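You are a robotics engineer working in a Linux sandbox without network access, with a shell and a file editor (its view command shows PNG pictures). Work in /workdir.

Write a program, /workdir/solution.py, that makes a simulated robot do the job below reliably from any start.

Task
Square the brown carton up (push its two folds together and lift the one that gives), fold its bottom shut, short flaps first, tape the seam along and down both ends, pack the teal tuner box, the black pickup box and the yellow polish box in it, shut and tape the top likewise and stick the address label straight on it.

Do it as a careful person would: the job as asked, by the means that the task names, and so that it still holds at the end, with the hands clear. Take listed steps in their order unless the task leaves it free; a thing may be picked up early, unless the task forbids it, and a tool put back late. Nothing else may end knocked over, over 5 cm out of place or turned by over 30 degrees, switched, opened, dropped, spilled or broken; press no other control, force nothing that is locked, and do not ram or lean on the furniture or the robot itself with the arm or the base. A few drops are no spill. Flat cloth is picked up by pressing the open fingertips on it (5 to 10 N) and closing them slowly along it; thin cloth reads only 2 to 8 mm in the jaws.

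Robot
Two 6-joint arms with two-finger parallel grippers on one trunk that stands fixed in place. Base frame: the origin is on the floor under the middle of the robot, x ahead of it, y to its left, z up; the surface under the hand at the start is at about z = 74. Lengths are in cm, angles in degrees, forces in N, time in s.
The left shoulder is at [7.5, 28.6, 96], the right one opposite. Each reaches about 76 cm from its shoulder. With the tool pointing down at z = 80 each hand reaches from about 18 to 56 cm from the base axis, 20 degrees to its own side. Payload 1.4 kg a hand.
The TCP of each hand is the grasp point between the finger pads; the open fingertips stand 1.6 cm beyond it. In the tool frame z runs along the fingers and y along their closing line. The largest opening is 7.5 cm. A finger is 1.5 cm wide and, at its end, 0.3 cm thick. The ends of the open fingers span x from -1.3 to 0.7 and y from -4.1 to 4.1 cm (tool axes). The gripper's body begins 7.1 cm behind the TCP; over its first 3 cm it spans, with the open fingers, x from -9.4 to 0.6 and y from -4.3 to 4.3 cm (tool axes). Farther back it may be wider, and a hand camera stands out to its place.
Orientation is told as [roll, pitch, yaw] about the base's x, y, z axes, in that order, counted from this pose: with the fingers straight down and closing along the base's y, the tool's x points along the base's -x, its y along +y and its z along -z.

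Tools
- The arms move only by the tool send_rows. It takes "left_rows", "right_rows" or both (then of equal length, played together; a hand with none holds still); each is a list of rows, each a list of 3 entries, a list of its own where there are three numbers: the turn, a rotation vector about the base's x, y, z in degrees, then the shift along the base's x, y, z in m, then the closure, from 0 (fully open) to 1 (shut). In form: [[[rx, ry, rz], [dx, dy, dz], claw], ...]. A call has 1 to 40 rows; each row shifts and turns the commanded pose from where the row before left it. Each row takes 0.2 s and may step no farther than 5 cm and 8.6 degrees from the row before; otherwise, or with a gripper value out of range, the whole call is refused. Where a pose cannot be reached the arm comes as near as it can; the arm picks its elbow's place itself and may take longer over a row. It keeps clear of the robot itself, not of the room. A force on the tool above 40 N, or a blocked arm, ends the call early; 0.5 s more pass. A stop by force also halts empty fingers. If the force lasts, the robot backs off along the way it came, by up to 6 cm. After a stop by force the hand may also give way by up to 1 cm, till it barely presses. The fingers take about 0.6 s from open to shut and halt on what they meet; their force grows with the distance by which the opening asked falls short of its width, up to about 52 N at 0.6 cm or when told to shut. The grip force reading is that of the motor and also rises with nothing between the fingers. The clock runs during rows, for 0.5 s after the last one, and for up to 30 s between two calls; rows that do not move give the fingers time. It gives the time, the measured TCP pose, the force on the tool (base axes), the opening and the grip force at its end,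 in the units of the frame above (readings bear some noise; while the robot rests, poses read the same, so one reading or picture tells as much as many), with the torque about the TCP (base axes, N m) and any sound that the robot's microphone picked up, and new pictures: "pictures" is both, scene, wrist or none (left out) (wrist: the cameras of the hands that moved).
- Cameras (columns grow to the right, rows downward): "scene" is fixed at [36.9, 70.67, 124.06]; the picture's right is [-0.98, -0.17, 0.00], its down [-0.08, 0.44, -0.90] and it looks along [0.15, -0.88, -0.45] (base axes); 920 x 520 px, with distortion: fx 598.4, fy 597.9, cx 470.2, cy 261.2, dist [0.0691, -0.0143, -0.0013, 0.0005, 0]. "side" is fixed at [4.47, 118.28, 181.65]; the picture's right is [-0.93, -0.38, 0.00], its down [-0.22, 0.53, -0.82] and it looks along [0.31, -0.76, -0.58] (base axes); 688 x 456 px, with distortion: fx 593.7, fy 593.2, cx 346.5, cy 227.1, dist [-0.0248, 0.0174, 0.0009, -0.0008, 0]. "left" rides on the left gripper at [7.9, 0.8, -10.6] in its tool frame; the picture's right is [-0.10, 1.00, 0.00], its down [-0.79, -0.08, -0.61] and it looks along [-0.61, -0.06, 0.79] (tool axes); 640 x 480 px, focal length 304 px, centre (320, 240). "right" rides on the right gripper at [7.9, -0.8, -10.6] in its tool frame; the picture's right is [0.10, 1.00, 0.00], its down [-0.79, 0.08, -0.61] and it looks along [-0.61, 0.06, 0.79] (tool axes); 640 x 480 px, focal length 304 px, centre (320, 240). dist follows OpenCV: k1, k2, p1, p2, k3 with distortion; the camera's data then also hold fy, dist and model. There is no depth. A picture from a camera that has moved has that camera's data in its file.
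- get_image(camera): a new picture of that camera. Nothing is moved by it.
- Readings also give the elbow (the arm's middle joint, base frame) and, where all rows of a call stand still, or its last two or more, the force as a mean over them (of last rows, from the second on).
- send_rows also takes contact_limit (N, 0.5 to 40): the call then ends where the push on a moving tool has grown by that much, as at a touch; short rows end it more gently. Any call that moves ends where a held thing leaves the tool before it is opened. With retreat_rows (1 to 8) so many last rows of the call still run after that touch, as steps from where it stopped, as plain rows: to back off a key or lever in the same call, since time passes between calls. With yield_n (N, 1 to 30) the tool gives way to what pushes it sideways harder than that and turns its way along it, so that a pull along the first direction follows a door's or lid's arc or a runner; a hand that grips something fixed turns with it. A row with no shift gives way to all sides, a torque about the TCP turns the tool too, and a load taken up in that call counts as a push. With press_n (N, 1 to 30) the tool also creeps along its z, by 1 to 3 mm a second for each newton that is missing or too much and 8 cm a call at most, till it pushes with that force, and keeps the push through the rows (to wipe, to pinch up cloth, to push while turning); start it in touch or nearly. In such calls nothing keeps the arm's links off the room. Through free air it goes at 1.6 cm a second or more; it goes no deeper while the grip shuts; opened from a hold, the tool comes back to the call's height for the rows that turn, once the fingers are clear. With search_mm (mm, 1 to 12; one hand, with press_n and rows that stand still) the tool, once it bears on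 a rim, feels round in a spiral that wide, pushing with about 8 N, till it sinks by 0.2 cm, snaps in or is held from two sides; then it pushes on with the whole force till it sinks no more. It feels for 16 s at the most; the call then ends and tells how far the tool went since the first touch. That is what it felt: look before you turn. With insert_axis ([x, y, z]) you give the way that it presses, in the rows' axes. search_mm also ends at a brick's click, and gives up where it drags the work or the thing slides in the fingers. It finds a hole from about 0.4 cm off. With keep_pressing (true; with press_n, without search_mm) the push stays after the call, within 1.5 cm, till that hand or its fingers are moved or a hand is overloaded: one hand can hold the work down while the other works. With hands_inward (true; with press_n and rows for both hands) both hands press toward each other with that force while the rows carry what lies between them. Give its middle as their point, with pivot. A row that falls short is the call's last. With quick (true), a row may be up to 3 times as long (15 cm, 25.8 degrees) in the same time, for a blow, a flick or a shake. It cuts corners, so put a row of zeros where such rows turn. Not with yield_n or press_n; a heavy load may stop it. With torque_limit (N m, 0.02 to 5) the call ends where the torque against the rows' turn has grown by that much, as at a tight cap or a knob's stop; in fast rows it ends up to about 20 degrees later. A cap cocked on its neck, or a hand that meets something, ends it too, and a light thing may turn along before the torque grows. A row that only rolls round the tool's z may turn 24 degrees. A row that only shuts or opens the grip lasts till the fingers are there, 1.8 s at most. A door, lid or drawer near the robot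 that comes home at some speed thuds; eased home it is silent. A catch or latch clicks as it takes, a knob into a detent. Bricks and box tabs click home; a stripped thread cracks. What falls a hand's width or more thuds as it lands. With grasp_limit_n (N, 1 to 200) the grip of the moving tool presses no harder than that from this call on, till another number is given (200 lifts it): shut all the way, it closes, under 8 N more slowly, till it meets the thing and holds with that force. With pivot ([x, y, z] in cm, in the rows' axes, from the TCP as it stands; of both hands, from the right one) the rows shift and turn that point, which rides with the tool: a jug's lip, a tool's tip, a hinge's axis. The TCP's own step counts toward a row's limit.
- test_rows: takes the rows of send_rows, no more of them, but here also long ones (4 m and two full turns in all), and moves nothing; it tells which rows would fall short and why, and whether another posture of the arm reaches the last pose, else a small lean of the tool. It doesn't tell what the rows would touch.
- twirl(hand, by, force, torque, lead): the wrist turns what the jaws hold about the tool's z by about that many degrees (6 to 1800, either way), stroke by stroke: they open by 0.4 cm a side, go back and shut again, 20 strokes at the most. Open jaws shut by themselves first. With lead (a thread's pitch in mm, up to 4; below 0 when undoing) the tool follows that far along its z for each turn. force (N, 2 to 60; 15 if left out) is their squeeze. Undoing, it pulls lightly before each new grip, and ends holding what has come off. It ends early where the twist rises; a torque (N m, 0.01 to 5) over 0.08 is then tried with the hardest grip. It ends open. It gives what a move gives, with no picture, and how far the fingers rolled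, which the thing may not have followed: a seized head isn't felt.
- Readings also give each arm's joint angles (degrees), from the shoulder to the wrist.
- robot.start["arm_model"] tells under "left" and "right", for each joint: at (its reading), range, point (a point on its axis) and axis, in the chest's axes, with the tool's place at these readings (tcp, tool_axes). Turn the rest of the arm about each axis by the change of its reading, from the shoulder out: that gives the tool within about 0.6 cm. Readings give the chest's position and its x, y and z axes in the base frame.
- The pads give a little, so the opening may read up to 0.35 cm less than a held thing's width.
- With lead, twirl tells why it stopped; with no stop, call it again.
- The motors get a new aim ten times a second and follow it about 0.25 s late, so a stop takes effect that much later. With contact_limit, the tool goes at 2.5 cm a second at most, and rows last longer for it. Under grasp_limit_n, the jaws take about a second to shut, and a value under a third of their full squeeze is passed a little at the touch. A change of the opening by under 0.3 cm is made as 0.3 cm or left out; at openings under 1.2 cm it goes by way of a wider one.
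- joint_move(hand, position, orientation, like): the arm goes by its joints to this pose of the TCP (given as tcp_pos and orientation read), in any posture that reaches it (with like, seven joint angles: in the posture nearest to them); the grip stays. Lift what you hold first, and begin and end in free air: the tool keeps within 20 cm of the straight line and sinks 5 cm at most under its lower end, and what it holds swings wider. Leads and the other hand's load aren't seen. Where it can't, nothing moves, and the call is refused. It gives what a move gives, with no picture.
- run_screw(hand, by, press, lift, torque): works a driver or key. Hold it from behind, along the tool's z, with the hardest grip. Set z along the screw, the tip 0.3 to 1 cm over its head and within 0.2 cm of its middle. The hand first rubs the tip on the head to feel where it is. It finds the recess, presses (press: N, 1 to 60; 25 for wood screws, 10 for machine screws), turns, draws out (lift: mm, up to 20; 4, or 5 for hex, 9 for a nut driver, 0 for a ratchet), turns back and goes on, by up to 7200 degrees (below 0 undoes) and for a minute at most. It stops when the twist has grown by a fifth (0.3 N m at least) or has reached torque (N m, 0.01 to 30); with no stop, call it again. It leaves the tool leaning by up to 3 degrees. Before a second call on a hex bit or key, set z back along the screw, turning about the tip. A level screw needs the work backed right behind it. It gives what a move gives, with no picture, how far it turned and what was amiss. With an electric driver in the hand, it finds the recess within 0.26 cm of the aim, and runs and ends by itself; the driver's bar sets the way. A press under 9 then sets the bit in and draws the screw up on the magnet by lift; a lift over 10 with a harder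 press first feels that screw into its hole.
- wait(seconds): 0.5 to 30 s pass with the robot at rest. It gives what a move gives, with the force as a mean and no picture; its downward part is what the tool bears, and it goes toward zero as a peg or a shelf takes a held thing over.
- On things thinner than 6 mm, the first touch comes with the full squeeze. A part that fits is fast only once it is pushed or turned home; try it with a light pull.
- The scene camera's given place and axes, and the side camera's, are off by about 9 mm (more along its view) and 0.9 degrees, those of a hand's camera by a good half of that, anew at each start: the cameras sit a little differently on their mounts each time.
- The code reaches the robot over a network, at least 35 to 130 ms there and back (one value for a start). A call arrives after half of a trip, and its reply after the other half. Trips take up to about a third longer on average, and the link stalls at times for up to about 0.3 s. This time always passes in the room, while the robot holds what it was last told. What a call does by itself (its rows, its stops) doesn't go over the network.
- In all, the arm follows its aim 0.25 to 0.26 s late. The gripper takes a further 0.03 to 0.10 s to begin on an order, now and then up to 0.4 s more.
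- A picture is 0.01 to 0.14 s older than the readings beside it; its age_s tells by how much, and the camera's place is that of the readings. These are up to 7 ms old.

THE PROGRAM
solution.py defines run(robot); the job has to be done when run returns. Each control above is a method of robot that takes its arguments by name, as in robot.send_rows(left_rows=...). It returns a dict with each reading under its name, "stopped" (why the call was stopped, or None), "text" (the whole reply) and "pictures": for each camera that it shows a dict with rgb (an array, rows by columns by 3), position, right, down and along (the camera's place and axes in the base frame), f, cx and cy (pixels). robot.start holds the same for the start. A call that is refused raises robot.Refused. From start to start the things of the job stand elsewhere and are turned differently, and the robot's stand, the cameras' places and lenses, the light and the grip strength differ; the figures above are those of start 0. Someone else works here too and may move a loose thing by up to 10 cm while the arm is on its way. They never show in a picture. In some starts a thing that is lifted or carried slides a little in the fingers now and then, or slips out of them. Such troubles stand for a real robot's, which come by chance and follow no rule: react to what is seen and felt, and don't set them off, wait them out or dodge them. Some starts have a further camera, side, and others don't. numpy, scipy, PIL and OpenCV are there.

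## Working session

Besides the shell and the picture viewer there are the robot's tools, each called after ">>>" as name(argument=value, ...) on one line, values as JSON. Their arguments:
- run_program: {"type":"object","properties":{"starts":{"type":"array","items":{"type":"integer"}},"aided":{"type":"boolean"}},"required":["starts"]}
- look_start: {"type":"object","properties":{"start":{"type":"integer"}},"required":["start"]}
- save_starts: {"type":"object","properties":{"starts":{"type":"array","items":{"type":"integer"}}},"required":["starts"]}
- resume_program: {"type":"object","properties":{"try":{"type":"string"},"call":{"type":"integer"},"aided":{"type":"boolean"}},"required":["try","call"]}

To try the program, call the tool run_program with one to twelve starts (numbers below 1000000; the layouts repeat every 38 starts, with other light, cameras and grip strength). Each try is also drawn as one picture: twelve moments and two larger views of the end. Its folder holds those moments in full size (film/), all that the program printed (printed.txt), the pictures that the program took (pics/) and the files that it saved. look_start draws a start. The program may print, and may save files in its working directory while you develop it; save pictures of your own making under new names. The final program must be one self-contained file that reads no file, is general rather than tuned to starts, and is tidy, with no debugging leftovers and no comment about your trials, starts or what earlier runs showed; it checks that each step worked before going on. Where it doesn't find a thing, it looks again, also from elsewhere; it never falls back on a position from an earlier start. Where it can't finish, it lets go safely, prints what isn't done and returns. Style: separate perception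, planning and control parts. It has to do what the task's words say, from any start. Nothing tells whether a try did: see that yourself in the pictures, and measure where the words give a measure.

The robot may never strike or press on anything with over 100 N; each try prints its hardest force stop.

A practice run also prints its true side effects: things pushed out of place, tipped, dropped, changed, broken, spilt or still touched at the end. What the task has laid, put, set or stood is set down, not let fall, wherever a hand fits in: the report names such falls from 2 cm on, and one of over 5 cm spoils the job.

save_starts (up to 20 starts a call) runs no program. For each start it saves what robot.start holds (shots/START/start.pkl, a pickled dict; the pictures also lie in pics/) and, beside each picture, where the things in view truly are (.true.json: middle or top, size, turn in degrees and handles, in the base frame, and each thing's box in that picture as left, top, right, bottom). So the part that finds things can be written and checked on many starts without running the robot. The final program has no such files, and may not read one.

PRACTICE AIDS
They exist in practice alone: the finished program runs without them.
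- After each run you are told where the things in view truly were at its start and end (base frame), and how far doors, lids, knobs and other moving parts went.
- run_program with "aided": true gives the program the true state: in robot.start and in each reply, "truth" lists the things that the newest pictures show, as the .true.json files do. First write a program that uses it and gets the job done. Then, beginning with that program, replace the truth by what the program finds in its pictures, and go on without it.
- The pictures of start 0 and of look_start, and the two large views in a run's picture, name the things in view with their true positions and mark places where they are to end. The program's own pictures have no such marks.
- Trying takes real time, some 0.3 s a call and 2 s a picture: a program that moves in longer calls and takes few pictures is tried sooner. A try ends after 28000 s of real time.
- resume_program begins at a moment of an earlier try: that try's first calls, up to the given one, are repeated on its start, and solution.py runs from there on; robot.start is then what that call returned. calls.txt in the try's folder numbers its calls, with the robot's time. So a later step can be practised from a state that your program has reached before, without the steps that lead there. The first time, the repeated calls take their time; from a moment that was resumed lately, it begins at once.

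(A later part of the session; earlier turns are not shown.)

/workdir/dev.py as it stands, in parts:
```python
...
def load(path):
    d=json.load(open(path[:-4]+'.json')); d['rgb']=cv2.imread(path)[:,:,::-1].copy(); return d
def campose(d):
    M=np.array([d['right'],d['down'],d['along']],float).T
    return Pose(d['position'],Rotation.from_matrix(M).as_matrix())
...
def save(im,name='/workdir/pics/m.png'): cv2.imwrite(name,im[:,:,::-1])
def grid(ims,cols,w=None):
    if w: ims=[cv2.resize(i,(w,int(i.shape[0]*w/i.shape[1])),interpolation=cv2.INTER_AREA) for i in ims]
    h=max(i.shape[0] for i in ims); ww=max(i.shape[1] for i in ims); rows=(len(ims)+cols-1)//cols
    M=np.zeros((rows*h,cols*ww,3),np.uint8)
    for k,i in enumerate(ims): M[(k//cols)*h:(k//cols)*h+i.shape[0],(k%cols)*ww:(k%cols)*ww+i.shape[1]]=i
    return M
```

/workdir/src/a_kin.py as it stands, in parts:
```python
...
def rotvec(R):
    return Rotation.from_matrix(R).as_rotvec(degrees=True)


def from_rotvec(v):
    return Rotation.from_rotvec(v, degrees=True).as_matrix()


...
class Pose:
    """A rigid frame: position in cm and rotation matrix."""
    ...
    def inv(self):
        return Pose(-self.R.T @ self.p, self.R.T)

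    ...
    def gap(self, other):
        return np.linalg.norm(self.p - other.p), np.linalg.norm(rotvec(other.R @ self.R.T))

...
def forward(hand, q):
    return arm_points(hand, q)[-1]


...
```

>>> run_program(starts=[35,12], aided=true)

```text
start 35: the program ran to its end; ended at 199 s after 75 calls; force stops 0; side effects: none; picture: runs/030_start35/film.png
truly, at the start (base frame, cm): brown carton middle [46.5, 5.5, 74.2], turned -90.0 degrees; teal tuner box middle [42.6, -37.8, 76.0], turned 83.0 degrees; brown carton inside top [42.0, 5.5, 82.3], turned -90.0 degrees; black pickup box middle [34.5, -32.0, 75.7], turned -90.0 degrees; yellow polish box middle [48.4, -27.3, 75.7], turned 3.0 degrees; address label middle [63.5, -33.0, 81.5], turned -90.0 degrees; brown carton front bottom flap middle [37.4, 5.5, 74.2], turned to 0.0 degrees (shut 90.0, open 0.0); brown carton left bottom flap middle [37.8, 8.5, 74.8], turned to 0.0 degrees (shut 90.0, open 0.0); brown carton back bottom flap middle [37.4, -10.5, 75.1], turned to 0.0 degrees (shut 90.0, open 0.0); brown carton left wall middle [46.5, 8.5, 74.8], turned to 2.0 degrees (shut 90.0, open 0.0); brown carton back wall middle [46.5, -10.5, 75.1], turned to 178.0 degrees (shut 90.0, open 0.0); brown carton back top flap middle [55.6, -10.5, 75.1], turned to 0.0 degrees (shut 90.0, open 0.0); brown carton left top flap middle [55.2, 8.5, 74.8], turned to 0.0 degrees (shut 90.0, open 0.0); brown carton front top flap middle [55.6, 5.5, 74.2], turned to 0.0 degrees (shut 90.0, open 0.0); red tape gun middle [48.9, 27.2, 76.9], turned 5.0 degrees; label feeder middle [66.1, -33.0, 77.7], turned -90.0 degrees
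truly, at the end (base frame, cm): brown carton middle [46.5, 5.5, 74.2], turned -90.0 degrees; teal tuner box middle [42.6, -37.8, 76.0], turned 83.0 degrees; brown carton inside top [42.0, 5.5, 82.3], turned -90.0 degrees; black pickup box middle [34.5, -32.0, 75.7], turned -90.0 degrees; yellow polish box middle [48.4, -27.3, 75.7], turned 3.0 degrees; address label middle [63.5, -33.0, 81.5], turned -90.0 degrees; wound coil middle [49.0, 43.0, 74.7], turned -90.0 degrees; red tape gun middle [48.9, 27.2, 76.9], turned 5.0 degrees; wound coil middle [55.0, 43.0, 74.7], turned -90.0 degrees; brown carton right bottom flap middle [37.8, -13.5, 74.5], turned to -0.0 degrees (shut 90.0, open 0.0); brown carton back bottom flap middle [37.4, -10.5, 75.1], turned to 0.0 degrees (shut 90.0, open 0.0); brown carton left bottom flap middle [37.8, 8.5, 74.8], turned to 0.0 degrees (shut 90.0, open 0.0); brown carton back wall middle [46.5, -10.5, 75.1], turned to 178.0 degrees (shut 90.0, open 0.0); brown carton left wall middle [46.5, 8.5, 74.8], turned to 2.0 degrees (shut 90.0, open 0.0); brown carton front bottom flap middle [37.4, 5.5, 74.2], turned to 0.0 degrees (shut 90.0, open 0.0); label feeder middle [66.1, -33.0, 77.7], turned -90.0 degrees
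truly, parts that move: brown carton front bottom flap turns from 90 (shut) to 0 (open) degrees: 0 at the start, 0 to 0 on the way, 0 at the end; brown carton left bottom flap turns from 90 (shut) to 0 (open) degrees: 0 at the start, 0 to 0 on the way, 0 at the end; brown carton back bottom flap turns from 90 (shut) to 0 (open) degrees: 0 at the start, 0 to 0 on the way, 0 at the end; brown carton left wall turns from 90 (shut) to 0 (open) degrees: 2 at the start, 2 to 2 on the way, 2 at the end; brown carton back wall turns from 90 (shut) to 0 (open) degrees: 178 at the start, 178 to 178 on the way, 178 at the end; brown carton back top flap turns from 90 (shut) to 0 (open) degrees: 0 at the start, 0 to 0 on the way, 0 at the end; brown carton left top flap turns from 90 (shut) to 0 (open) degrees: 0 at the start, 0 to 0 on the way, 0 at the end; brown carton front top flap turns from 90 (shut) to 0 (open) degrees: 0 at the start, 0 to 0 on the way, 0 at the end

start 12: the program ran to its end; ended at 208 s after 75 calls; force stops 0; side effects: none; picture: runs/030_start12/film.png
truly, at the start (base frame, cm): brown carton middle [45.4, -0.2, 74.2], turned -87.0 degrees; teal tuner box middle [57.8, -46.6, 76.0], turned -178.0 degrees; brown carton inside top [40.9, -0.4, 82.3], turned -87.0 degrees; black pickup box middle [42.4, -40.5, 75.7], turned 118.0 degrees; yellow polish box middle [58.1, -34.6, 75.7], turned -145.0 degrees; address label middle [69.9, -43.3, 81.5], turned -78.0 degrees; brown carton left bottom flap middle [36.5, 2.4, 74.8], turned to 0.0 degrees (shut 90.0, open 0.0); brown carton front bottom flap middle [36.3, -0.6, 74.2], turned to 0.0 degrees (shut 90.0, open 0.0); brown carton back bottom flap middle [37.0, -16.6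, 75.1], turned to 0.0 degrees (shut 90.0, open 0.0); brown carton left wall middle [45.2, 2.8, 74.8], turned to 2.0 degrees (shut 90.0, open 0.0); brown carton back wall middle [46.1, -16.2, 75.1], turned to 178.0 degrees (shut 90.0, open 0.0); brown carton left top flap middle [54.0, 3.2, 74.8], turned to 0.0 degrees (shut 90.0, open 0.0); brown carton front top flap middle [54.5, 0.2, 74.2], turned to 0.0 degrees (shut 90.0, open 0.0); brown carton back top flap middle [55.2, -15.7, 75.1], turned to 0.0 degrees (shut 90.0, open 0.0); red tape gun middle [52.3, 21.6, 76.9], turned 3.0 degrees
truly, at the end (base frame, cm): brown carton middle [45.4, -0.2, 74.2], turned -87.0 degrees; teal tuner box middle [57.8, -46.6, 76.0], turned -178.0 degrees; brown carton inside top [40.9, -0.4, 82.3], turned -87.0 degrees; black pickup box middle [42.4, -40.5, 75.7], turned 118.0 degrees; yellow polish box middle [58.1, -34.6, 75.7], turned -145.0 degrees; address label middle [69.9, -43.3, 81.5], turned -78.0 degrees; brown carton right bottom flap middle [37.5, -19.6, 74.5], turned to -0.0 degrees (shut 90.0, open 0.0); brown carton back bottom flap middle [37.0, -16.6, 75.1], turned to 0.0 degrees (shut 90.0, open 0.0); wound coil middle [54.0, 38.0, 74.7], turned -90.0 degrees; brown carton right wall middle [46.3, -19.2, 74.5], turned to 2.0 degrees (shut 90.0, open 0.0); brown carton back wall middle [46.1, -16.2, 75.1], turned to 178.0 degrees (shut 90.0, open 0.0); red tape gun middle [52.3, 21.6, 76.9], turned 3.0 degrees; wound coil middle [60.0, 38.0, 74.7], turned -90.0 degrees; brown carton back top flap middle [55.2, -15.7, 75.1], turned to 0.0 degrees (shut 90.0, open 0.0); brown carton left bottom flap middle [36.5, 2.4, 74.8], turned to 0.0 degrees (shut 90.0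, open 0.0)
truly, parts that move: brown carton left bottom flap turns from 90 (shut) to 0 (open) degrees: 0 at the start, 0 to 0 on the way, 0 at the end; brown carton front bottom flap turns from 90 (shut) to 0 (open) degrees: 0 at the start, 0 to 0 on the way, 0 at the end; brown carton back bottom flap turns from 90 (shut) to 0 (open) degrees: 0 at the start, 0 to 0 on the way, 0 at the end; brown carton left wall turns from 90 (shut) to 0 (open) degrees: 2 at the start, 2 to 2 on the way, 2 at the end; brown carton back wall turns from 90 (shut) to 0 (open) degrees: 178 at the start, 178 to 178 on the way, 178 at the end; brown carton left top flap turns from 90 (shut) to 0 (open) degrees: 0 at the start, 0 to 0 on the way, 0 at the end; brown carton front top flap turns from 90 (shut) to 0 (open) degrees: 0 at the start, 0 to 0 on the way, 0 at the end; brown carton back top flap turns from 90 (shut) to 0 (open) degrees: 0 at the start, 0 to 0 on the way, 0 at the end
```

```bash
cd /workdir && python3 - <<'EOF'
exec(open('/workdir/dev.py').read())
D=pickle.load(open('runs/030_start35/calib.pkl','rb'))
print({k:v for k,v in D[0]['pic'].items() if k!='rgb'}, D[0]['pose'])
for i in (0,1,2,40,41):
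    P=Pose(*D[i]['pose']); C=P.inv()@campose(D[i]['pic']); print(C.p, rotvec(C.R), forward(D[i]['hand'],D[i]['q']).gap(P))
D2=pickle.load(open('runs/030_start12/calib.pkl','rb'))
for i in (0,1,40,41):
    P=Pose(*D2[i]['pose']); C=P.inv()@campose(D2[i]['pic']); print(C.p, rotvec(C.R), D2[i]['pic']['f'],D2[i]['pic'].keys())
save(grid([d['pic']['rgb'] for d in D[:6]+D[36:42]+D2[:4]+D2[36:40]],5,384))
EOF
```

```text
{'position': array([40.65, 18.72, 94.49]), 'right': array([-0.99,  0.14, -0.06]), 'down': array([0.02, 0.54, 0.84]), 'along': array([ 0.15,  0.83, -0.53]), 'f': 303.5, 'cx': 320.0, 'cy': 240.0, 'age_s': 0.04} (array([42.75, 29.79, 87.17]), array([[-0.01, -0.99,  0.11],
       [-0.94,  0.05,  0.33],
       [-0.33, -0.1 , -0.94]]))
[  8.02   0.84 -10.75] [-28.53 -31.32  91.79] (np.float64(0.06380499778551889), np.float64(0.09701085686633523))
[  7.98   0.69 -10.66] [-28.35 -31.3   91.78] (np.float64(0.02898241958161487), np.float64(0.019353298236415444))
[  7.85   0.73 -10.68] [-28.39 -31.42  91.79] (np.float64(0.054208191449934356), np.float64(0.07275426486973297))
[  7.95  -0.81 -10.59] [-30.6  -27.79  81.18] (np.float64(0.06650744336601092), np.float64(0.06687082335524756))
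[  7.9   -0.8  -10.59] [-30.52 -27.7   81.14] (np.float64(0.03678577615207865), np.float64(0.05586904137111852))
[  7.97   0.84 -10.67] [-28.54 -31.47  91.74] 303.5 dict_keys(['position', 'right', 'down', 'along', 'f', 'cx', 'cy', 'age_s', 'rgb'])
[  8.02   0.75 -10.68] [-28.54 -31.35  91.76] 303.5 dict_keys(['position', 'right', 'down', 'along', 'f', 'cx', 'cy', 'age_s', 'rgb'])
[  7.99  -0.8  -10.64] [-30.6  -27.79  81.06] 303.5 dict_keys(['position', 'right', 'down', 'along', 'f', 'cx', 'cy', 'age_s', 'rgb'])
[  7.92  -0.81 -10.61] [-30.68 -27.64  81.13] 303.5 dict_keys(['position', 'right', 'down', 'along', 'f', 'cx', 'cy', 'age_s', 'rgb'])
```

View /workdir/pics/m.png

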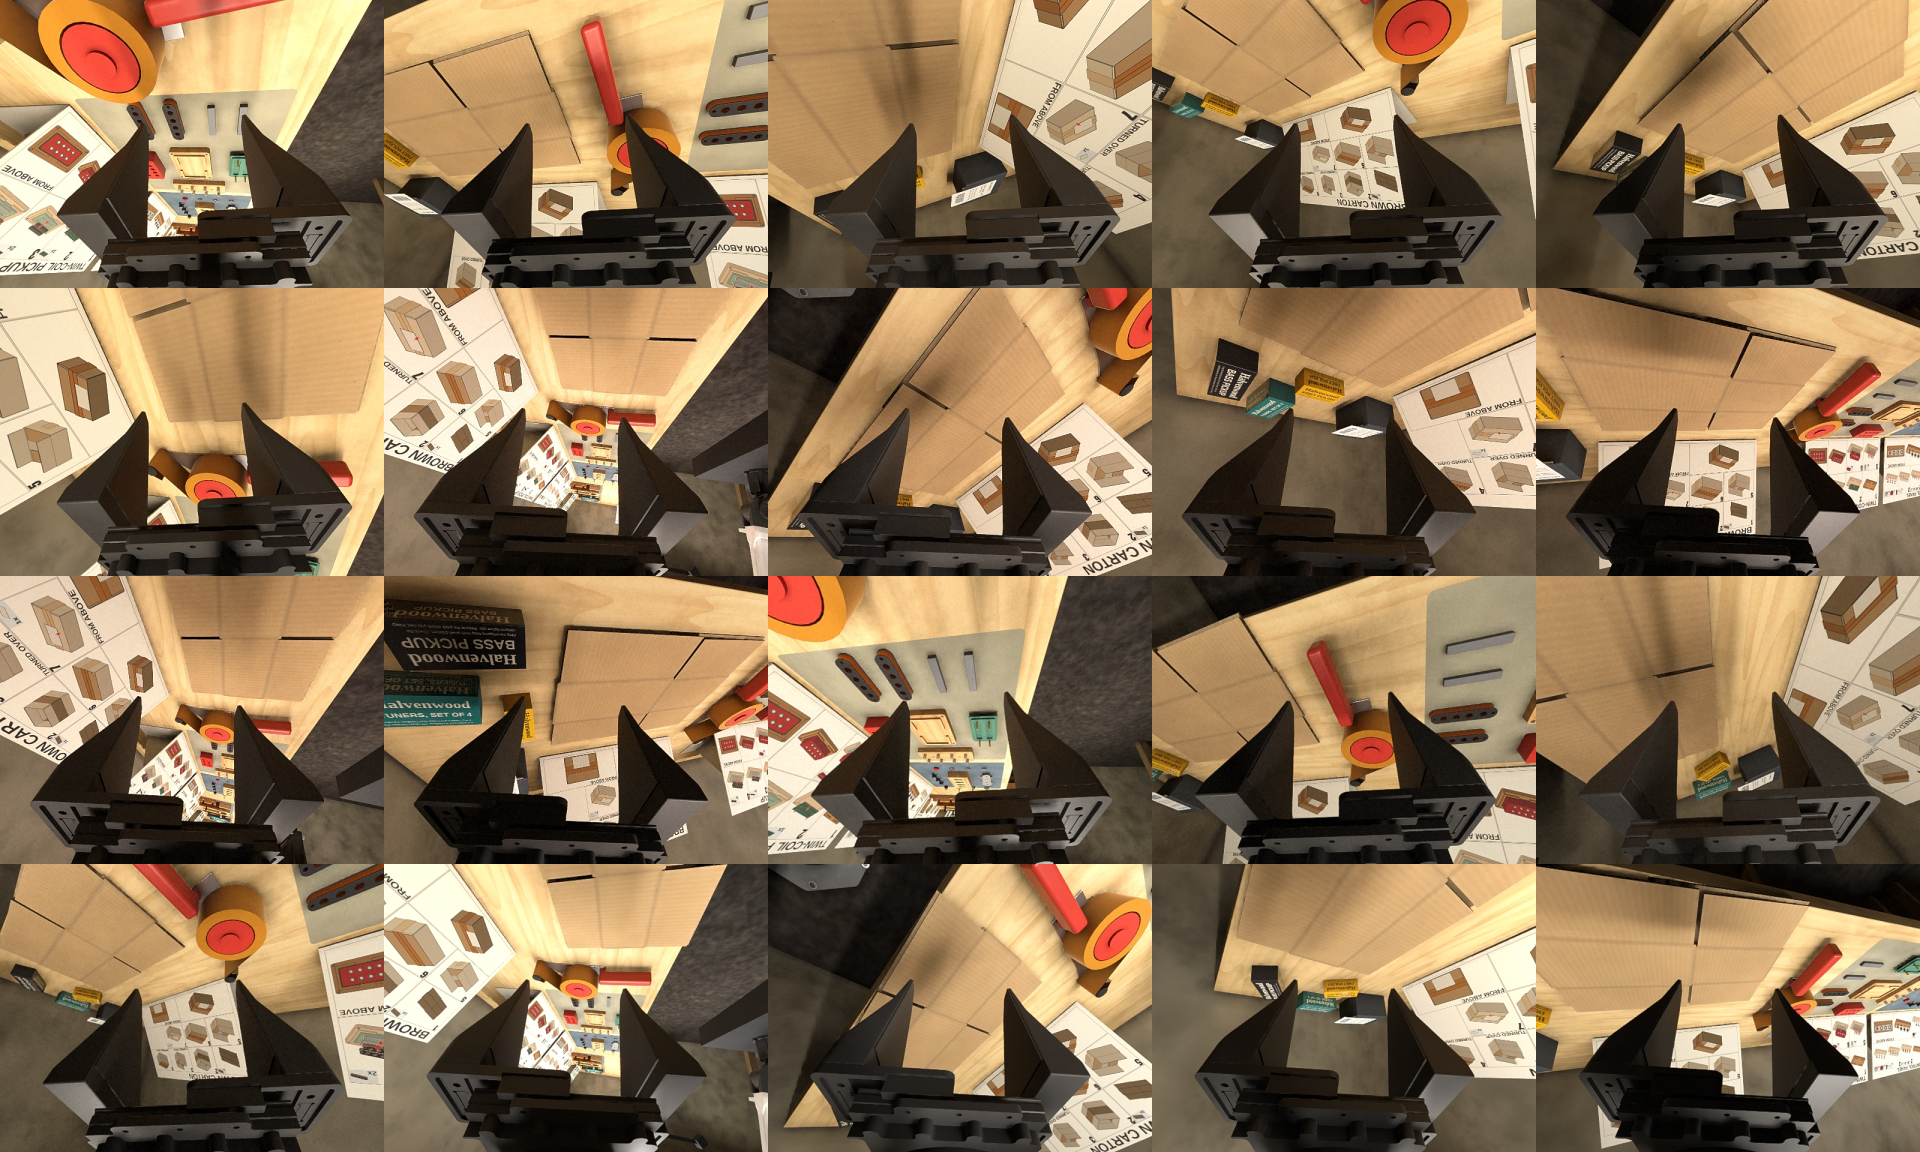

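```bash
cd /workdir && cat > /tmp/sfm.py <<'EOF'
exec(open('/workdir/dev.py').read())
import time, scipy.sparse as sp
from scipy.sparse.csgraph import connected_components
run=sys.argv[1]
D=pickle.load(open(run+'/calib.pkl','rb'))
def mask(h):
    m=np.full((480,640),255,np.uint8)
    poly=np.array([(228,188),(246,215),(243,378),(295,378),(298,332),(380,328),(372,190),(394,180),(450,250),(520,310),(548,360),(500,480),(130,480),(125,400),(72,345),(165,280)])
    if h=='right': poly[:,0]=640-poly[:,0]
    cv2.fillPoly(m,[poly],0); return m
sift=cv2.SIFT_create(1500,contrastThreshold=0.012)
t0=time.time()
F=[]
for d in D:
    g=cv2.cvtColor(d['pic']['rgb'],cv2.COLOR_RGB2GRAY)
    k,des=sift.detectAndCompute(g,mask(d['hand']))
    des=np.sqrt(des/des.sum(1,keepdims=True))
    uv=np.array([p.pt for p in k]); F.append((np.column_stack([(uv-[320,240]+0.25)/303.5,np.ones(len(uv))]),des))
print('sift',time.time()-t0,np.mean([len(f[0]) for f in F]))
cams=[campose(d['pic']) for d in D]
off=np.cumsum([0]+[len(f[0]) for f in F]); edges=[]
for i in range(len(D)):
    for j in range(i):
        S=F[i][1]@F[j][1].T
        b=S.argmax(1); s1=S[np.arange(len(b)),b].copy(); back=S.argmax(0); S[np.arange(len(b)),b]=0; s2=S.max(1)
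        ok=np.where((np.sqrt(2-2*s1.clip(0,1))<0.8*np.sqrt(2-2*s2))&(back[b]==np.arange(len(b))))[0]
        if len(ok)<15: continue
        a=F[i][0][ok]@cams[i].R.T; c=F[j][0][b[ok]]@cams[j].R.T; a/=np.linalg.norm(a,axis=1)[:,None]; c/=np.linalg.norm(c,axis=1)[:,None]
        t=cams[j].p-cams[i].p; n=np.cross(t,a); n/=np.linalg.norm(n,axis=1)[:,None]
        ok=ok[np.abs((n*c).sum(1))<0.2]
        if len(ok)<15: continue
        E,inl=cv2.findEssentialMat(F[i][0][ok,:2],F[j][0][b[ok],:2],np.eye(3),cv2.RANSAC,0.999,1.2/303)
        if inl is None or inl.sum()<15: continue
        ok=ok[inl.ravel()>0]
        edges+=list(zip(off[i]+ok,off[j]+b[ok]))
edges=np.array(edges); print('match',time.time()-t0,len(edges))
n,lab=connected_components(sp.coo_matrix((np.ones(len(edges)),(edges[:,0],edges[:,1])),shape=(off[-1],)*2),directed=False)
ci=np.repeat(np.arange(len(D)),np.diff(off)); rays=np.vstack([f[0] for f in F])
cnt=np.bincount(lab); keep=cnt[lab]>=3
pickle.dump((ci[keep],np.unique(lab[keep],return_inverse=True)[1],rays[keep]),open(run+'/tracks.pkl','wb'))
print(keep.sum(),len(np.unique(lab[keep])),np.bincount(ci[keep]))
EOF
python3 /tmp/sfm.py runs/030_start35; python3 /tmp/sfm.py runs/030_start12
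cat > /tmp/ba.py <<'EOF'
exec(open('/workdir/dev.py').read())
import scipy.sparse as sp
run=sys.argv[1]
D=pickle.load(open(run+'/calib.pkl','rb')); ci,pi,rays=pickle.load(open(run+'/tracks.pkl','rb'))
c0=[campose(d['pic']) for d in D]; N=len(D); M=pi.max()+1
Pp=np.array([c.p for c in c0]); PR=np.array([c.R for c in c0])
def skew(v):
    S=np.zeros(v.shape[:-1]+(3,3)); S[...,0,1]=-v[...,2];S[...,0,2]=v[...,1];S[...,1,2]=-v[...,0]; return S-np.swapaxes(S,-1,-2)
u=rays/np.linalg.norm(rays,axis=1)[:,None]
w=np.ones(len(u)); dist=np.full(len(u),30.)
for it in range(40):
    scale=max(1.0,30*0.8**it)/303
    d=np.einsum('nij,nj->ni',PR[ci],u); Pm=np.eye(3)-d[:,:,None]*d[:,None,:]
    for k in range(3):
        A=np.zeros((M,3,3)); b=np.zeros((M,3)); W=w/dist**2
        np.add.at(A,pi,Pm*W[:,None,None]); np.add.at(b,pi,np.einsum('nij,nj->ni',Pm,Pp[ci])*W[:,None])
        A+=1e-9*np.eye(3); Xp=np.linalg.solve(A,b[...,None])[...,0]
        v=Xp[pi]-Pp[ci]; dist=np.maximum((v*d).sum(1),8); r=np.einsum('nij,nj->ni',Pm,v)/dist[:,None]
        e=np.linalg.norm(r,axis=1); w=1/(1+(e/scale)**2)**2*((v*d).sum(1)>8)+1e-9
    W=w*(303/0.6)**2
    Jx=Pm/dist[:,None,None]; Jc=np.concatenate([-Jx,Jx@skew(v)],2)
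    Hx=np.zeros((M,3,3)); np.add.at(Hx,pi,np.einsum('nki,nkj,n->nij',Jx,Jx,W)); Hx+=1e-4*np.eye(3)
    Hc=np.zeros((N,6,6)); np.add.at(Hc,ci,np.einsum('nki,nkj,n->nij',Jc,Jc,W))
    gc=np.zeros((N,6)); np.add.at(gc,ci,np.einsum('nki,nk,n->ni',Jc,r,W))
    gx=np.zeros((M,3)); np.add.at(gx,pi,np.einsum('nki,nk,n->ni',Jx,r,W))
    B=np.zeros((N,M,6,3)); np.add.at(B,(ci,pi),np.einsum('nki,nkj,n->nij',Jc,Jx,W))
    BH=np.einsum('cmij,mjk->cmik',B,np.linalg.inv(Hx)).transpose(0,2,1,3).reshape(6*N,-1); Bf=B.transpose(0,2,1,3).reshape(6*N,-1)
    H=sp.block_diag(Hc).toarray()-BH@Bf.T; gg=gc.ravel()-BH@gx.ravel()
    dev=np.array([np.r_[Pp[i]-c0[i].p,np.radians(rotvec(PR[i]@c0[i].R.T))] for i in range(N)])
    pw=np.tile([1/1.0**2]*3+[1/np.radians(4)**2]*3,N)
    s=-np.linalg.solve(H+np.diag(pw),gg+pw*dev.ravel()).reshape(N,6)
    Pp+=s[:,:3]; PR=Rotation.from_rotvec(s[:,3:]).as_matrix()@PR
    if it%8==7: print(it,np.median(e)*303,(e*303<1.5).mean(),np.abs(s).max())
cov=np.linalg.inv(H+np.diag(pw))
good=np.bincount(ci,e*303<1.5); print(good)
pickle.dump((Pp,PR,H,good,Xp,np.bincount(pi,e*303<1.5)),open(run+'/ba.pkl','wb'))
for i in range(0,N,5): print(D[i]['hand'],D[i]['q'].round(0),dev[i,:3],np.degrees(dev[i,3:]),np.sqrt(np.diag(cov)[6*i:6*i+3]))
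EOF
python3 /tmp/ba.py runs/030_start35; python3 /tmp/ba.py runs/030_start12
```

```text
sift 7.667924880981445 936.25
match 75.80726265907288 23915
13535 2239 [167  87  84 177 170  69  80 356  81 251 222 259 223 307 189 168 253  89  80  88  62 191 198 276  77 129 215 244 226 157 183  51 202 128 245 368 334 200 213 211 342 185 339  76 208  28 146 328 278
 186 194 148 185 135 250 246  54  46 120 205 207  49 210 277 217 326 160  75 245 166 368 226]
sift 7.816656827926636 999.9583333333334
match 69.2274808883667 37343
20363 3156 [166 112 175 254 255  82 178 410 124 370 308 412 292 364 328 231 309 155 157 179 141 243 372 358 120 181 367 237 269 268 243  70 244 193 249 441 460 259 259 332 484 281 415 246 357  86 378 444 389
 241 277 192 298 293 293 351 258 103 204 258 413 161 260 525 401 357 332  78 392 352 656 421]
7 763.4032443677924 0.020539342445511637 9.871375610622202
15 784.1897484883215 0.1444403398596232 1.9594572479572163
23 777.4465618634232 0.14783893609161433 0.20045200082038533
31 779.2874918745031 0.14916882157369782 0.11018880373585892
39 778.6235650863961 0.14924270410048024 0.05760239312457845
[ 31.  16.   7.  36.  24.  14.   3.  23.   6.  13.  24.  27.  17.  31.  16.  16.  16.  24.   1.  15.  12.   4.  26.  48.   3.   2.  24.  26.   4.   4.  26.  11.  26.  19.  45.  60.  53.  11.  33.
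  18.  43.  58. 104.  34.  46.  16.   2.  70.  30.  87.  20. 100.  21.  65.  72.   8.  25.   0.   8.  66.   9.   5.   2.  18.  17.  98.  33.  65.   8.   3.  17.  55.]
left [  2.  20. 106.  49. 110.  90.] [-0.27  0.49  0.29] [ 0.57 -1.5  -0.81] [0.38 0.42 0.64]
left [ 21.  32.  89.  43.  90. 102.] [-0.31  0.37  0.29] [ 0.9  -1.52 -0.96] [0.2  0.31 0.24]
left [ 39.   6. 104.  49. 113.  -8.] [ 0.34 -0.34  0.47] [ 0.18 -0.35 -1.14] [0.2  0.22 0.26]
left [ 36.  42.  53.  64.  86. -20.] [-0.04 -0.43  0.41] [ 0.65 -0.29 -1.19] [0.2  0.2  0.27]
left [ 20.  25.  92.  41.  87. -73.] [ 0.   -0.57  0.5 ] [ 0.21 -0.03 -0.9 ] [0.42 0.27 0.59]
left [ 31. -12. 138.  29.  97. -61.] [ 0.27 -0.8   1.45] [-12.16   1.14 -12.81] [0.8  0.95 0.74]
left [ 17.   6. 111.  45.  83.  29.] [0.56 0.17 0.59] [ 0.15 -1.17 -1.51] [0.21 0.22 0.27]
left [ 65.  37.  61.  62. 128.  32.] [-0.27  0.1   0.01] [ 0.55  0.04 -1.47] [0.19 0.22 0.2 ]
right [ 28.  33.  60.  62.  81. -44.] [ 0.19  0.36 -0.16] [-2.72 -0.82  3.18] [0.2  0.21 0.21]
right [  3.  57.  48.  78.  85. -29.] [-0.43  0.02 -0.48] [ 1.07 -0.    3.74] [0.39 0.4  0.33]
right [ 63.  33.  82.  56. 130. 109.] [ 0.14 -0.34 -0.75] [-4.74  0.16  2.91] [0.21 0.21 0.25]
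right [30. 47. 68. 40. 65. 33.] [ 0.27  0.15 -0.48] [-2.14 -0.83  2.49] [0.34 0.32 0.28]
right [ 18.  12. 102.  43.  75.  41.] [ 0.53  0.05 -0.91] [-2.89 -0.4   3.9 ] [0.23 0.63 0.25]
right [  4.  -5. 136.  12.  88.  72.] [-0.8   0.71 -1.01] [-3.02  1.15  2.73] [0.16 0.18 0.18]
right [ 25.   2. 104.  43.  90.  20.] [-0.07 -0.35 -0.57] [-2.94 -0.23  3.14] [0.22 0.34 0.25]
7 765.0966254118518 0.02023277513136571 5.616020828921605
15 908.1489745084535 0.10273535333693463 2.782787085947798
23 873.5367614181492 0.12444138879339979 0.61194158846625
31 865.1069434418116 0.13033443009379758 0.33628580633977734
39 865.5772257241748 0.13396847222904287 0.1592186782678313
[ 41.  11.   9.  10.   2.  24.  10.   3.   7.  16.  15.   3.   1.   4.   4.   7.  18.   9.   6.   9.   6.  14.  19.   4.   4.  10.   2.  18.   7.  11.   3.  12.  19.  13.  21.  35. 153.  30.  15.
   4. 119.  41.  91. 125. 161.  17. 165.  63.   5.  56.  21.  59.  30. 146.  65.  22. 153.  17.   2.  82.  56.  15.  13.  65.  45.  40. 120.  54.  24.  61.  73. 113.]
left [  2.  19. 106.  49. 110.  90.] [-0.19 -0.48  0.45] [1.88 0.86 0.03] [0.61 0.53 0.77]
left [ 21.  32.  89.  43.  90. 102.] [-0.8   0.18 -0.41] [2.94 0.01 0.  ] [0.18 0.19 0.18]
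left [ 39.   6. 104.  49. 113.  -7.] [ 0.4  -0.87 -0.88] [ 3.44 -1.47 -0.31] [0.2  0.27 0.35]
left [ 35.  42.  53.  65.  85. -20.] [-0.86  3.9   1.43] [-0.93  0.46  7.46] [0.81 0.48 0.32]
left [ 20.  25.  92.  42.  87. -73.] [-1.78 -0.29  1.13] [ 3.63 -2.39 -4.04] [0.4  0.37 0.48]
left [ 31. -12. 137.  30.  97. -61.] [ 0.08 -1.2   0.64] [0.97 2.93 4.65] [0.3  0.31 0.37]
left [ 16.   6. 112.  45.  83.  28.] [-1.05 -4.2   0.02] [-19.28  -2.89 -45.59] [0.71 0.83 0.79]
left [ 64.  37.  60.  62. 128.  32.] [ 0.9   0.16 -0.38] [ 3.43 -0.56 -0.39] [0.16 0.2  0.19]
right [ 27.  34.  59.  63.  81. -44.] [-0.2   0.42 -0.09] [-1.29 -0.36  2.14] [0.18 0.18 0.19]
right [  3.  57.  48.  78.  85. -29.] [-1.82  0.94  1.76] [-1.95  8.85 -7.52] [0.53 0.57 0.62]
right [ 63.  32.  81.  56. 130. 108.] [-0.1  -1.21  0.24] [-2.    1.07  2.17] [0.18 0.21 0.24]
right [30. 47. 67. 41. 66. 32.] [-0.07 -0.5   0.02] [-1.01 -0.55  2.25] [0.16 0.17 0.17]
right [ 18.  12. 102.  44.  75.  41.] [ 0.11 -0.15 -0.32] [-0.92  0.58  2.5 ] [0.17 0.17 0.17]
right [  5.  -5. 136.  12.  88.  73.] [-0.4   0.37 -0.32] [-0.56  1.61  2.46] [0.16 0.18 0.17]
right [ 25.   3. 103.  44.  90.  20.] [ 0.26 -0.18 -0.23] [-1.61  0.72  2.04] [0.17 0.18 0.17]
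```

```bash
cd /workdir && sed -i "s|^n,lab=connected|pickle.dump((np.repeat(np.arange(len(D)),np.diff(off)),np.vstack([f[0] for f in F]),edges),open(run+'/edges.pkl','wb'))\nn,lab=connected|" /tmp/sfm.py && (python3 /tmp/sfm.py runs/030_start35 >/dev/null & python3 /tmp/sfm.py runs/030_start12 > /dev/null; wait)
cat > /tmp/ba.py <<'EOF'
exec(open('/workdir/dev.py').read())
import scipy.sparse as sp
from scipy.sparse.csgraph import connected_components
run=sys.argv[1]
D=pickle.load(open(run+'/calib.pkl','rb')); ci,rays,E=pickle.load(open(run+'/edges.pkl','rb'))
c0=[campose(d['pic']) for d in D]; N=len(D)
Pp=np.array([c.p for c in c0]); PR=np.array([c.R for c in c0])
u=rays/np.linalg.norm(rays,axis=1)[:,None]
I,J=ci[E[:,0]],ci[E[:,1]]
pw=np.tile([1/1.0**2]*3+[1/np.radians(4)**2]*3,N)
def devs(): return np.array([np.r_[Pp[i]-c0[i].p,np.radians(rotvec(PR[i]@c0[i].R.T))] for i in range(N)])
for it in range(30):
    scale=max(1.0,30*0.8**it)/303
    a=np.einsum('nij,nj->ni',PR[I],u[E[:,0]]); c=np.einsum('nij,nj->ni',PR[J],u[E[:,1]]); t=Pp[J]-Pp[I]
    n=np.sqrt((np.cross(t,a)**2).sum(1)+(np.cross(t,c)**2).sum(1))[:,None]+1e-6
    ac=np.cross(a,c); r=(t*ac).sum(1,keepdims=True)/n
    Jt=ac/n-r*t/(t*t).sum(1,keepdims=True)
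    Jr=np.hstack([-Jt,np.cross(a,np.cross(c,t))/n,Jt,np.cross(c,np.cross(t,a))/n]); r=r[:,0]
    w=1/(1+(r/scale)**2)/(scale*0.7)
    cols=np.hstack([6*I[:,None]+np.arange(6),6*J[:,None]+np.arange(6)])
    Jm=sp.csr_matrix(((Jr*w[:,None]).ravel(),(np.repeat(np.arange(len(r)),12),cols.ravel())),shape=(len(r),6*N))
    H=(Jm.T@Jm).toarray(); s=-np.linalg.solve(H+np.diag(pw),Jm.T@(r*w)+pw*devs().ravel()).reshape(N,6)
    Pp+=s[:,:3]; PR=Rotation.from_rotvec(s[:,3:]).as_matrix()@PR
print('pairwise',np.median(np.abs(r))*303,(np.abs(r)*303<1.2).mean())
E=E[np.abs(r)*303<1.2]
n,lab=connected_components(sp.coo_matrix((np.ones(len(E)),(E[:,0],E[:,1])),shape=(len(u),)*2),directed=False)
keep=np.bincount(lab)[lab]>=3; ci=ci[keep]; u=u[keep]; pi=np.unique(lab[keep],return_inverse=True)[1]; M=pi.max()+1
def skew(v):
    S=np.zeros(v.shape[:-1]+(3,3)); S[...,0,1]=-v[...,2];S[...,0,2]=v[...,1];S[...,1,2]=-v[...,0]; return S-np.swapaxes(S,-1,-2)
w=np.ones(len(u)); dist=np.full(len(u),30.)
for it in range(12):
    scale=max(1.0,4*0.7**it)/303
    d=np.einsum('nij,nj->ni',PR[ci],u); Pm=np.eye(3)-d[:,:,None]*d[:,None,:]
    for k in range(3):
        A=np.zeros((M,3,3)); b=np.zeros((M,3)); W=(w+1e-4)/dist**2
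        np.add.at(A,pi,Pm*W[:,None,None]); np.add.at(b,pi,np.einsum('nij,nj->ni',Pm,Pp[ci])*W[:,None])
        Xp=np.linalg.solve(A+1e-16*np.eye(3),b[...,None])[...,0]
        v=Xp[pi]-Pp[ci]; dist=np.maximum((v*d).sum(1),8); r=np.einsum('nij,nj->ni',Pm,v)/dist[:,None]
        e=np.linalg.norm(r,axis=1); w=1/(1+(e/scale)**2)**2*((v*d).sum(1)>8)
    W=w*(303/0.6)**2
    Jx=(np.eye(3)-v[:,:,None]*v[:,None,:]/(v*v).sum(1)[:,None,None])/dist[:,None,None]; Jc=np.concatenate([-Jx,Jx@skew(v)],2)
    Hx=np.zeros((M,3,3)); np.add.at(Hx,pi,np.einsum('nki,nkj,n->nij',Jx,Jx,W)); Hx+=1e-4*np.eye(3)
    Hc=np.zeros((N,6,6)); np.add.at(Hc,ci,np.einsum('nki,nkj,n->nij',Jc,Jc,W))
    gc=np.zeros((N,6)); np.add.at(gc,ci,np.einsum('nki,nk,n->ni',Jc,r,W))
    gx=np.zeros((M,3)); np.add.at(gx,pi,np.einsum('nki,nk,n->ni',Jx,r,W))
    B=np.zeros((N,M,6,3)); np.add.at(B,(ci,pi),np.einsum('nki,nkj,n->nij',Jc,Jx,W))
    BH=np.einsum('cmij,mjk->cmik',B,np.linalg.inv(Hx)).transpose(0,2,1,3).reshape(6*N,-1); Bf=B.transpose(0,2,1,3).reshape(6*N,-1)
    H=sp.block_diag(Hc).toarray()-BH@Bf.T; gg=gc.ravel()-BH@gx.ravel()
    dev=devs()
    s=-np.linalg.solve(H+np.diag(pw),gg+pw*dev.ravel()).reshape(N,6)
    Pp+=s[:,:3]; PR=Rotation.from_rotvec(s[:,3:]).as_matrix()@PR
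    if it%4==3: print(it,np.median(e)*303,(e*303<1.5).mean(),np.abs(s).max())
cov=np.linalg.inv(H+np.diag(pw))
good=np.bincount(ci,e*303<1.5); print(good.astype(int))
pickle.dump((Pp,PR,H,good,Xp,np.bincount(pi,e*303<1.5)),open(run+'/ba.pkl','wb'))
for i in range(0,N,5): print(D[i]['hand'],D[i]['q'].round(0),dev[i,:3],np.degrees(dev[i,3:]),np.sqrt(np.diag(cov)[6*i:6*i+3]))
EOF
python3 /tmp/ba.py runs/030_start35; python3 /tmp/ba.py runs/030_start12
```

```text
pairwise 0.19234805473600153 0.9085093037842359
3 0.3094917176449594 0.8546646746347941 0.09761199367278028
7 0.2770341606682472 0.8456175298804781 0.009279594407819251
11 0.27531810495953274 0.8457005312084993 0.003104568145263828
[144  63  58 125 131  43  59 285  59 166 153 195 184 247 135 122 187  67  57  70  50 123 142 224  41  86 141 182 171 106 138  34 138  92 212 285 274 150 154 160 274 146 274  63 145  24 121 254 198
 161 134 121 127 117 200 179  37  24  69 170 135  37 146 219 161 254 131  62 175 114 277 187]
left [  2.  20. 106.  49. 110.  90.] [0.26 0.39 0.74] [-0.24 -1.29 -1.09] [0.16 0.17 0.17]
left [ 21.  32.  89.  43.  90. 102.] [-0.17  0.33  0.19] [ 0.18 -1.19 -0.93] [0.14 0.14 0.16]
left [ 39.   6. 104.  49. 113.  -8.] [ 0.23 -0.2   0.3 ] [-0.32 -0.04 -1.02] [0.16 0.17 0.17]
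left [ 36.  42.  53.  64.  86. -20.] [-0.02 -0.38  0.18] [ 0.08 -0.13 -1.  ] [0.15 0.15 0.15]
left [ 20.  25.  92.  41.  87. -73.] [ 0.19 -0.38  0.5 ] [ 0.23  0.05 -1.  ] [0.23 0.22 0.23]
left [ 31. -12. 138.  29.  97. -61.] [ 0.14 -0.17  0.62] [-0.03 -0.22 -1.18] [0.19 0.21 0.23]
left [ 17.   6. 111.  45.  83.  29.] [0.44 0.2  0.48] [-0.28 -0.74 -1.31] [0.15 0.16 0.16]
left [ 65.  37.  61.  62. 128.  32.] [-0.43 -0.13 -0.13] [-0.08  0.15 -1.42] [0.14 0.14 0.15]
right [ 28.  33.  60.  62.  81. -44.] [ 0.41  0.08 -0.01] [-3.49 -0.53  3.12] [0.17 0.17 0.18]
right [  3.  57.  48.  78.  85. -29.] [-0.24 -0.47 -0.39] [0.08 0.37 3.7 ] [0.36 0.36 0.29]
right [ 63.  33.  82.  56. 130. 109.] [-0.12 -0.38 -1.06] [-5.28  0.44  3.07] [0.15 0.16 0.17]
right [30. 47. 68. 40. 65. 33.] [ 0.01 -0.15 -0.83] [-2.74 -1.61  2.86] [0.13 0.13 0.13]
right [ 18.  12. 102.  43.  75.  41.] [-0.35  0.01 -0.69] [-3.03 -0.33  3.26] [0.14 0.15 0.15]
right [  4.  -5. 136.  12.  88.  72.] [-0.8   0.35 -1.03] [-3.62  1.38  2.69] [0.14 0.15 0.15]
right [ 25.   2. 104.  43.  90.  20.] [-0.07 -0.31 -0.4 ] [-4.    0.18  2.82] [0.15 0.15 0.16]
pairwise 0.16261382676771355 0.9341241999839327
3 0.29948959647795015 0.8419818859882792 0.04226369029832799
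7 0.27019885454881837 0.8330847096430474 0.0041807106787158516
11 0.2695518341092145 0.8328716036228023 0.0016580894815486182
[140  85 124 174 174  63 113 306  91 263 190 315 238 294 229 154 235 107 116 132 102 167 260 237  77 111 261 181 199 173 164  38 188 137 206 324 401 188 203 262 396 238 346 221 306  63 338 336 282
 199 194 156 209 272 218 287 244  69 149 199 322 120 176 434 316 286 302  62 295 279 521 376]
left [  2.  19. 106.  49. 110.  90.] [-0.67  0.36 -0.  ] [ 1.04  0.24 -0.78] [0.16 0.16 0.17]
left [ 21.  32.  89.  43.  90. 102.] [-0.55  0.36 -0.79] [ 2.05 -0.31 -0.58] [0.14 0.14 0.15]
left [ 39.   6. 104.  49. 113.  -7.] [ 0.45 -0.08  0.26] [ 2.16  0.06 -0.42] [0.16 0.16 0.17]
left [ 35.  42.  53.  65.  85. -20.] [ 0.47 -0.19  0.08] [ 2.21 -0.04 -0.45] [0.15 0.14 0.16]
left [ 20.  25.  92.  42.  87. -73.] [ 0.31 -0.64  0.35] [ 1.88  0.44 -0.62] [0.21 0.21 0.22]
left [ 31. -12. 137.  30.  97. -61.] [ 0.3  -0.57  0.43] [ 2.1  -0.03 -0.56] [0.18 0.2  0.2 ]
left [ 16.   6. 112.  45.  83.  28.] [ 0.19  0.4  -0.23] [ 1.58 -0.04 -0.87] [0.15 0.16 0.16]
left [ 64.  37.  60.  62. 128.  32.] [ 0.3   0.25 -0.45] [ 2.5  -0.76 -0.71] [0.14 0.14 0.15]
right [ 27.  34.  59.  63.  81. -44.] [-0.06 -0.06  0.34] [-2.3  -0.57  1.57] [0.17 0.17 0.17]
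right [  3.  57.  48.  78.  85. -29.] [0.27 0.1  0.25] [-0.94  0.4   2.39] [0.21 0.22 0.21]
right [ 63.  32.  81.  56. 130. 108.] [-0.52 -0.54 -0.24] [-2.91  1.13  1.92] [0.15 0.15 0.16]
right [30. 47. 67. 41. 66. 32.] [ 0.02 -0.5  -0.08] [-2.04 -0.39  1.91] [0.13 0.12 0.13]
right [ 18.  12. 102.  44.  75.  41.] [-0.24 -0.4  -0.13] [-1.88  0.46  2.16] [0.14 0.14 0.14]
right [  5.  -5. 136.  12.  88.  73.] [-0.68 -0.01 -0.37] [-1.67  1.44  2.01] [0.14 0.15 0.15]
right [ 25.   3. 103.  44.  90.  20.] [-0.22 -0.48 -0.01] [-2.61  0.53  1.63] [0.15 0.15 0.15]
```

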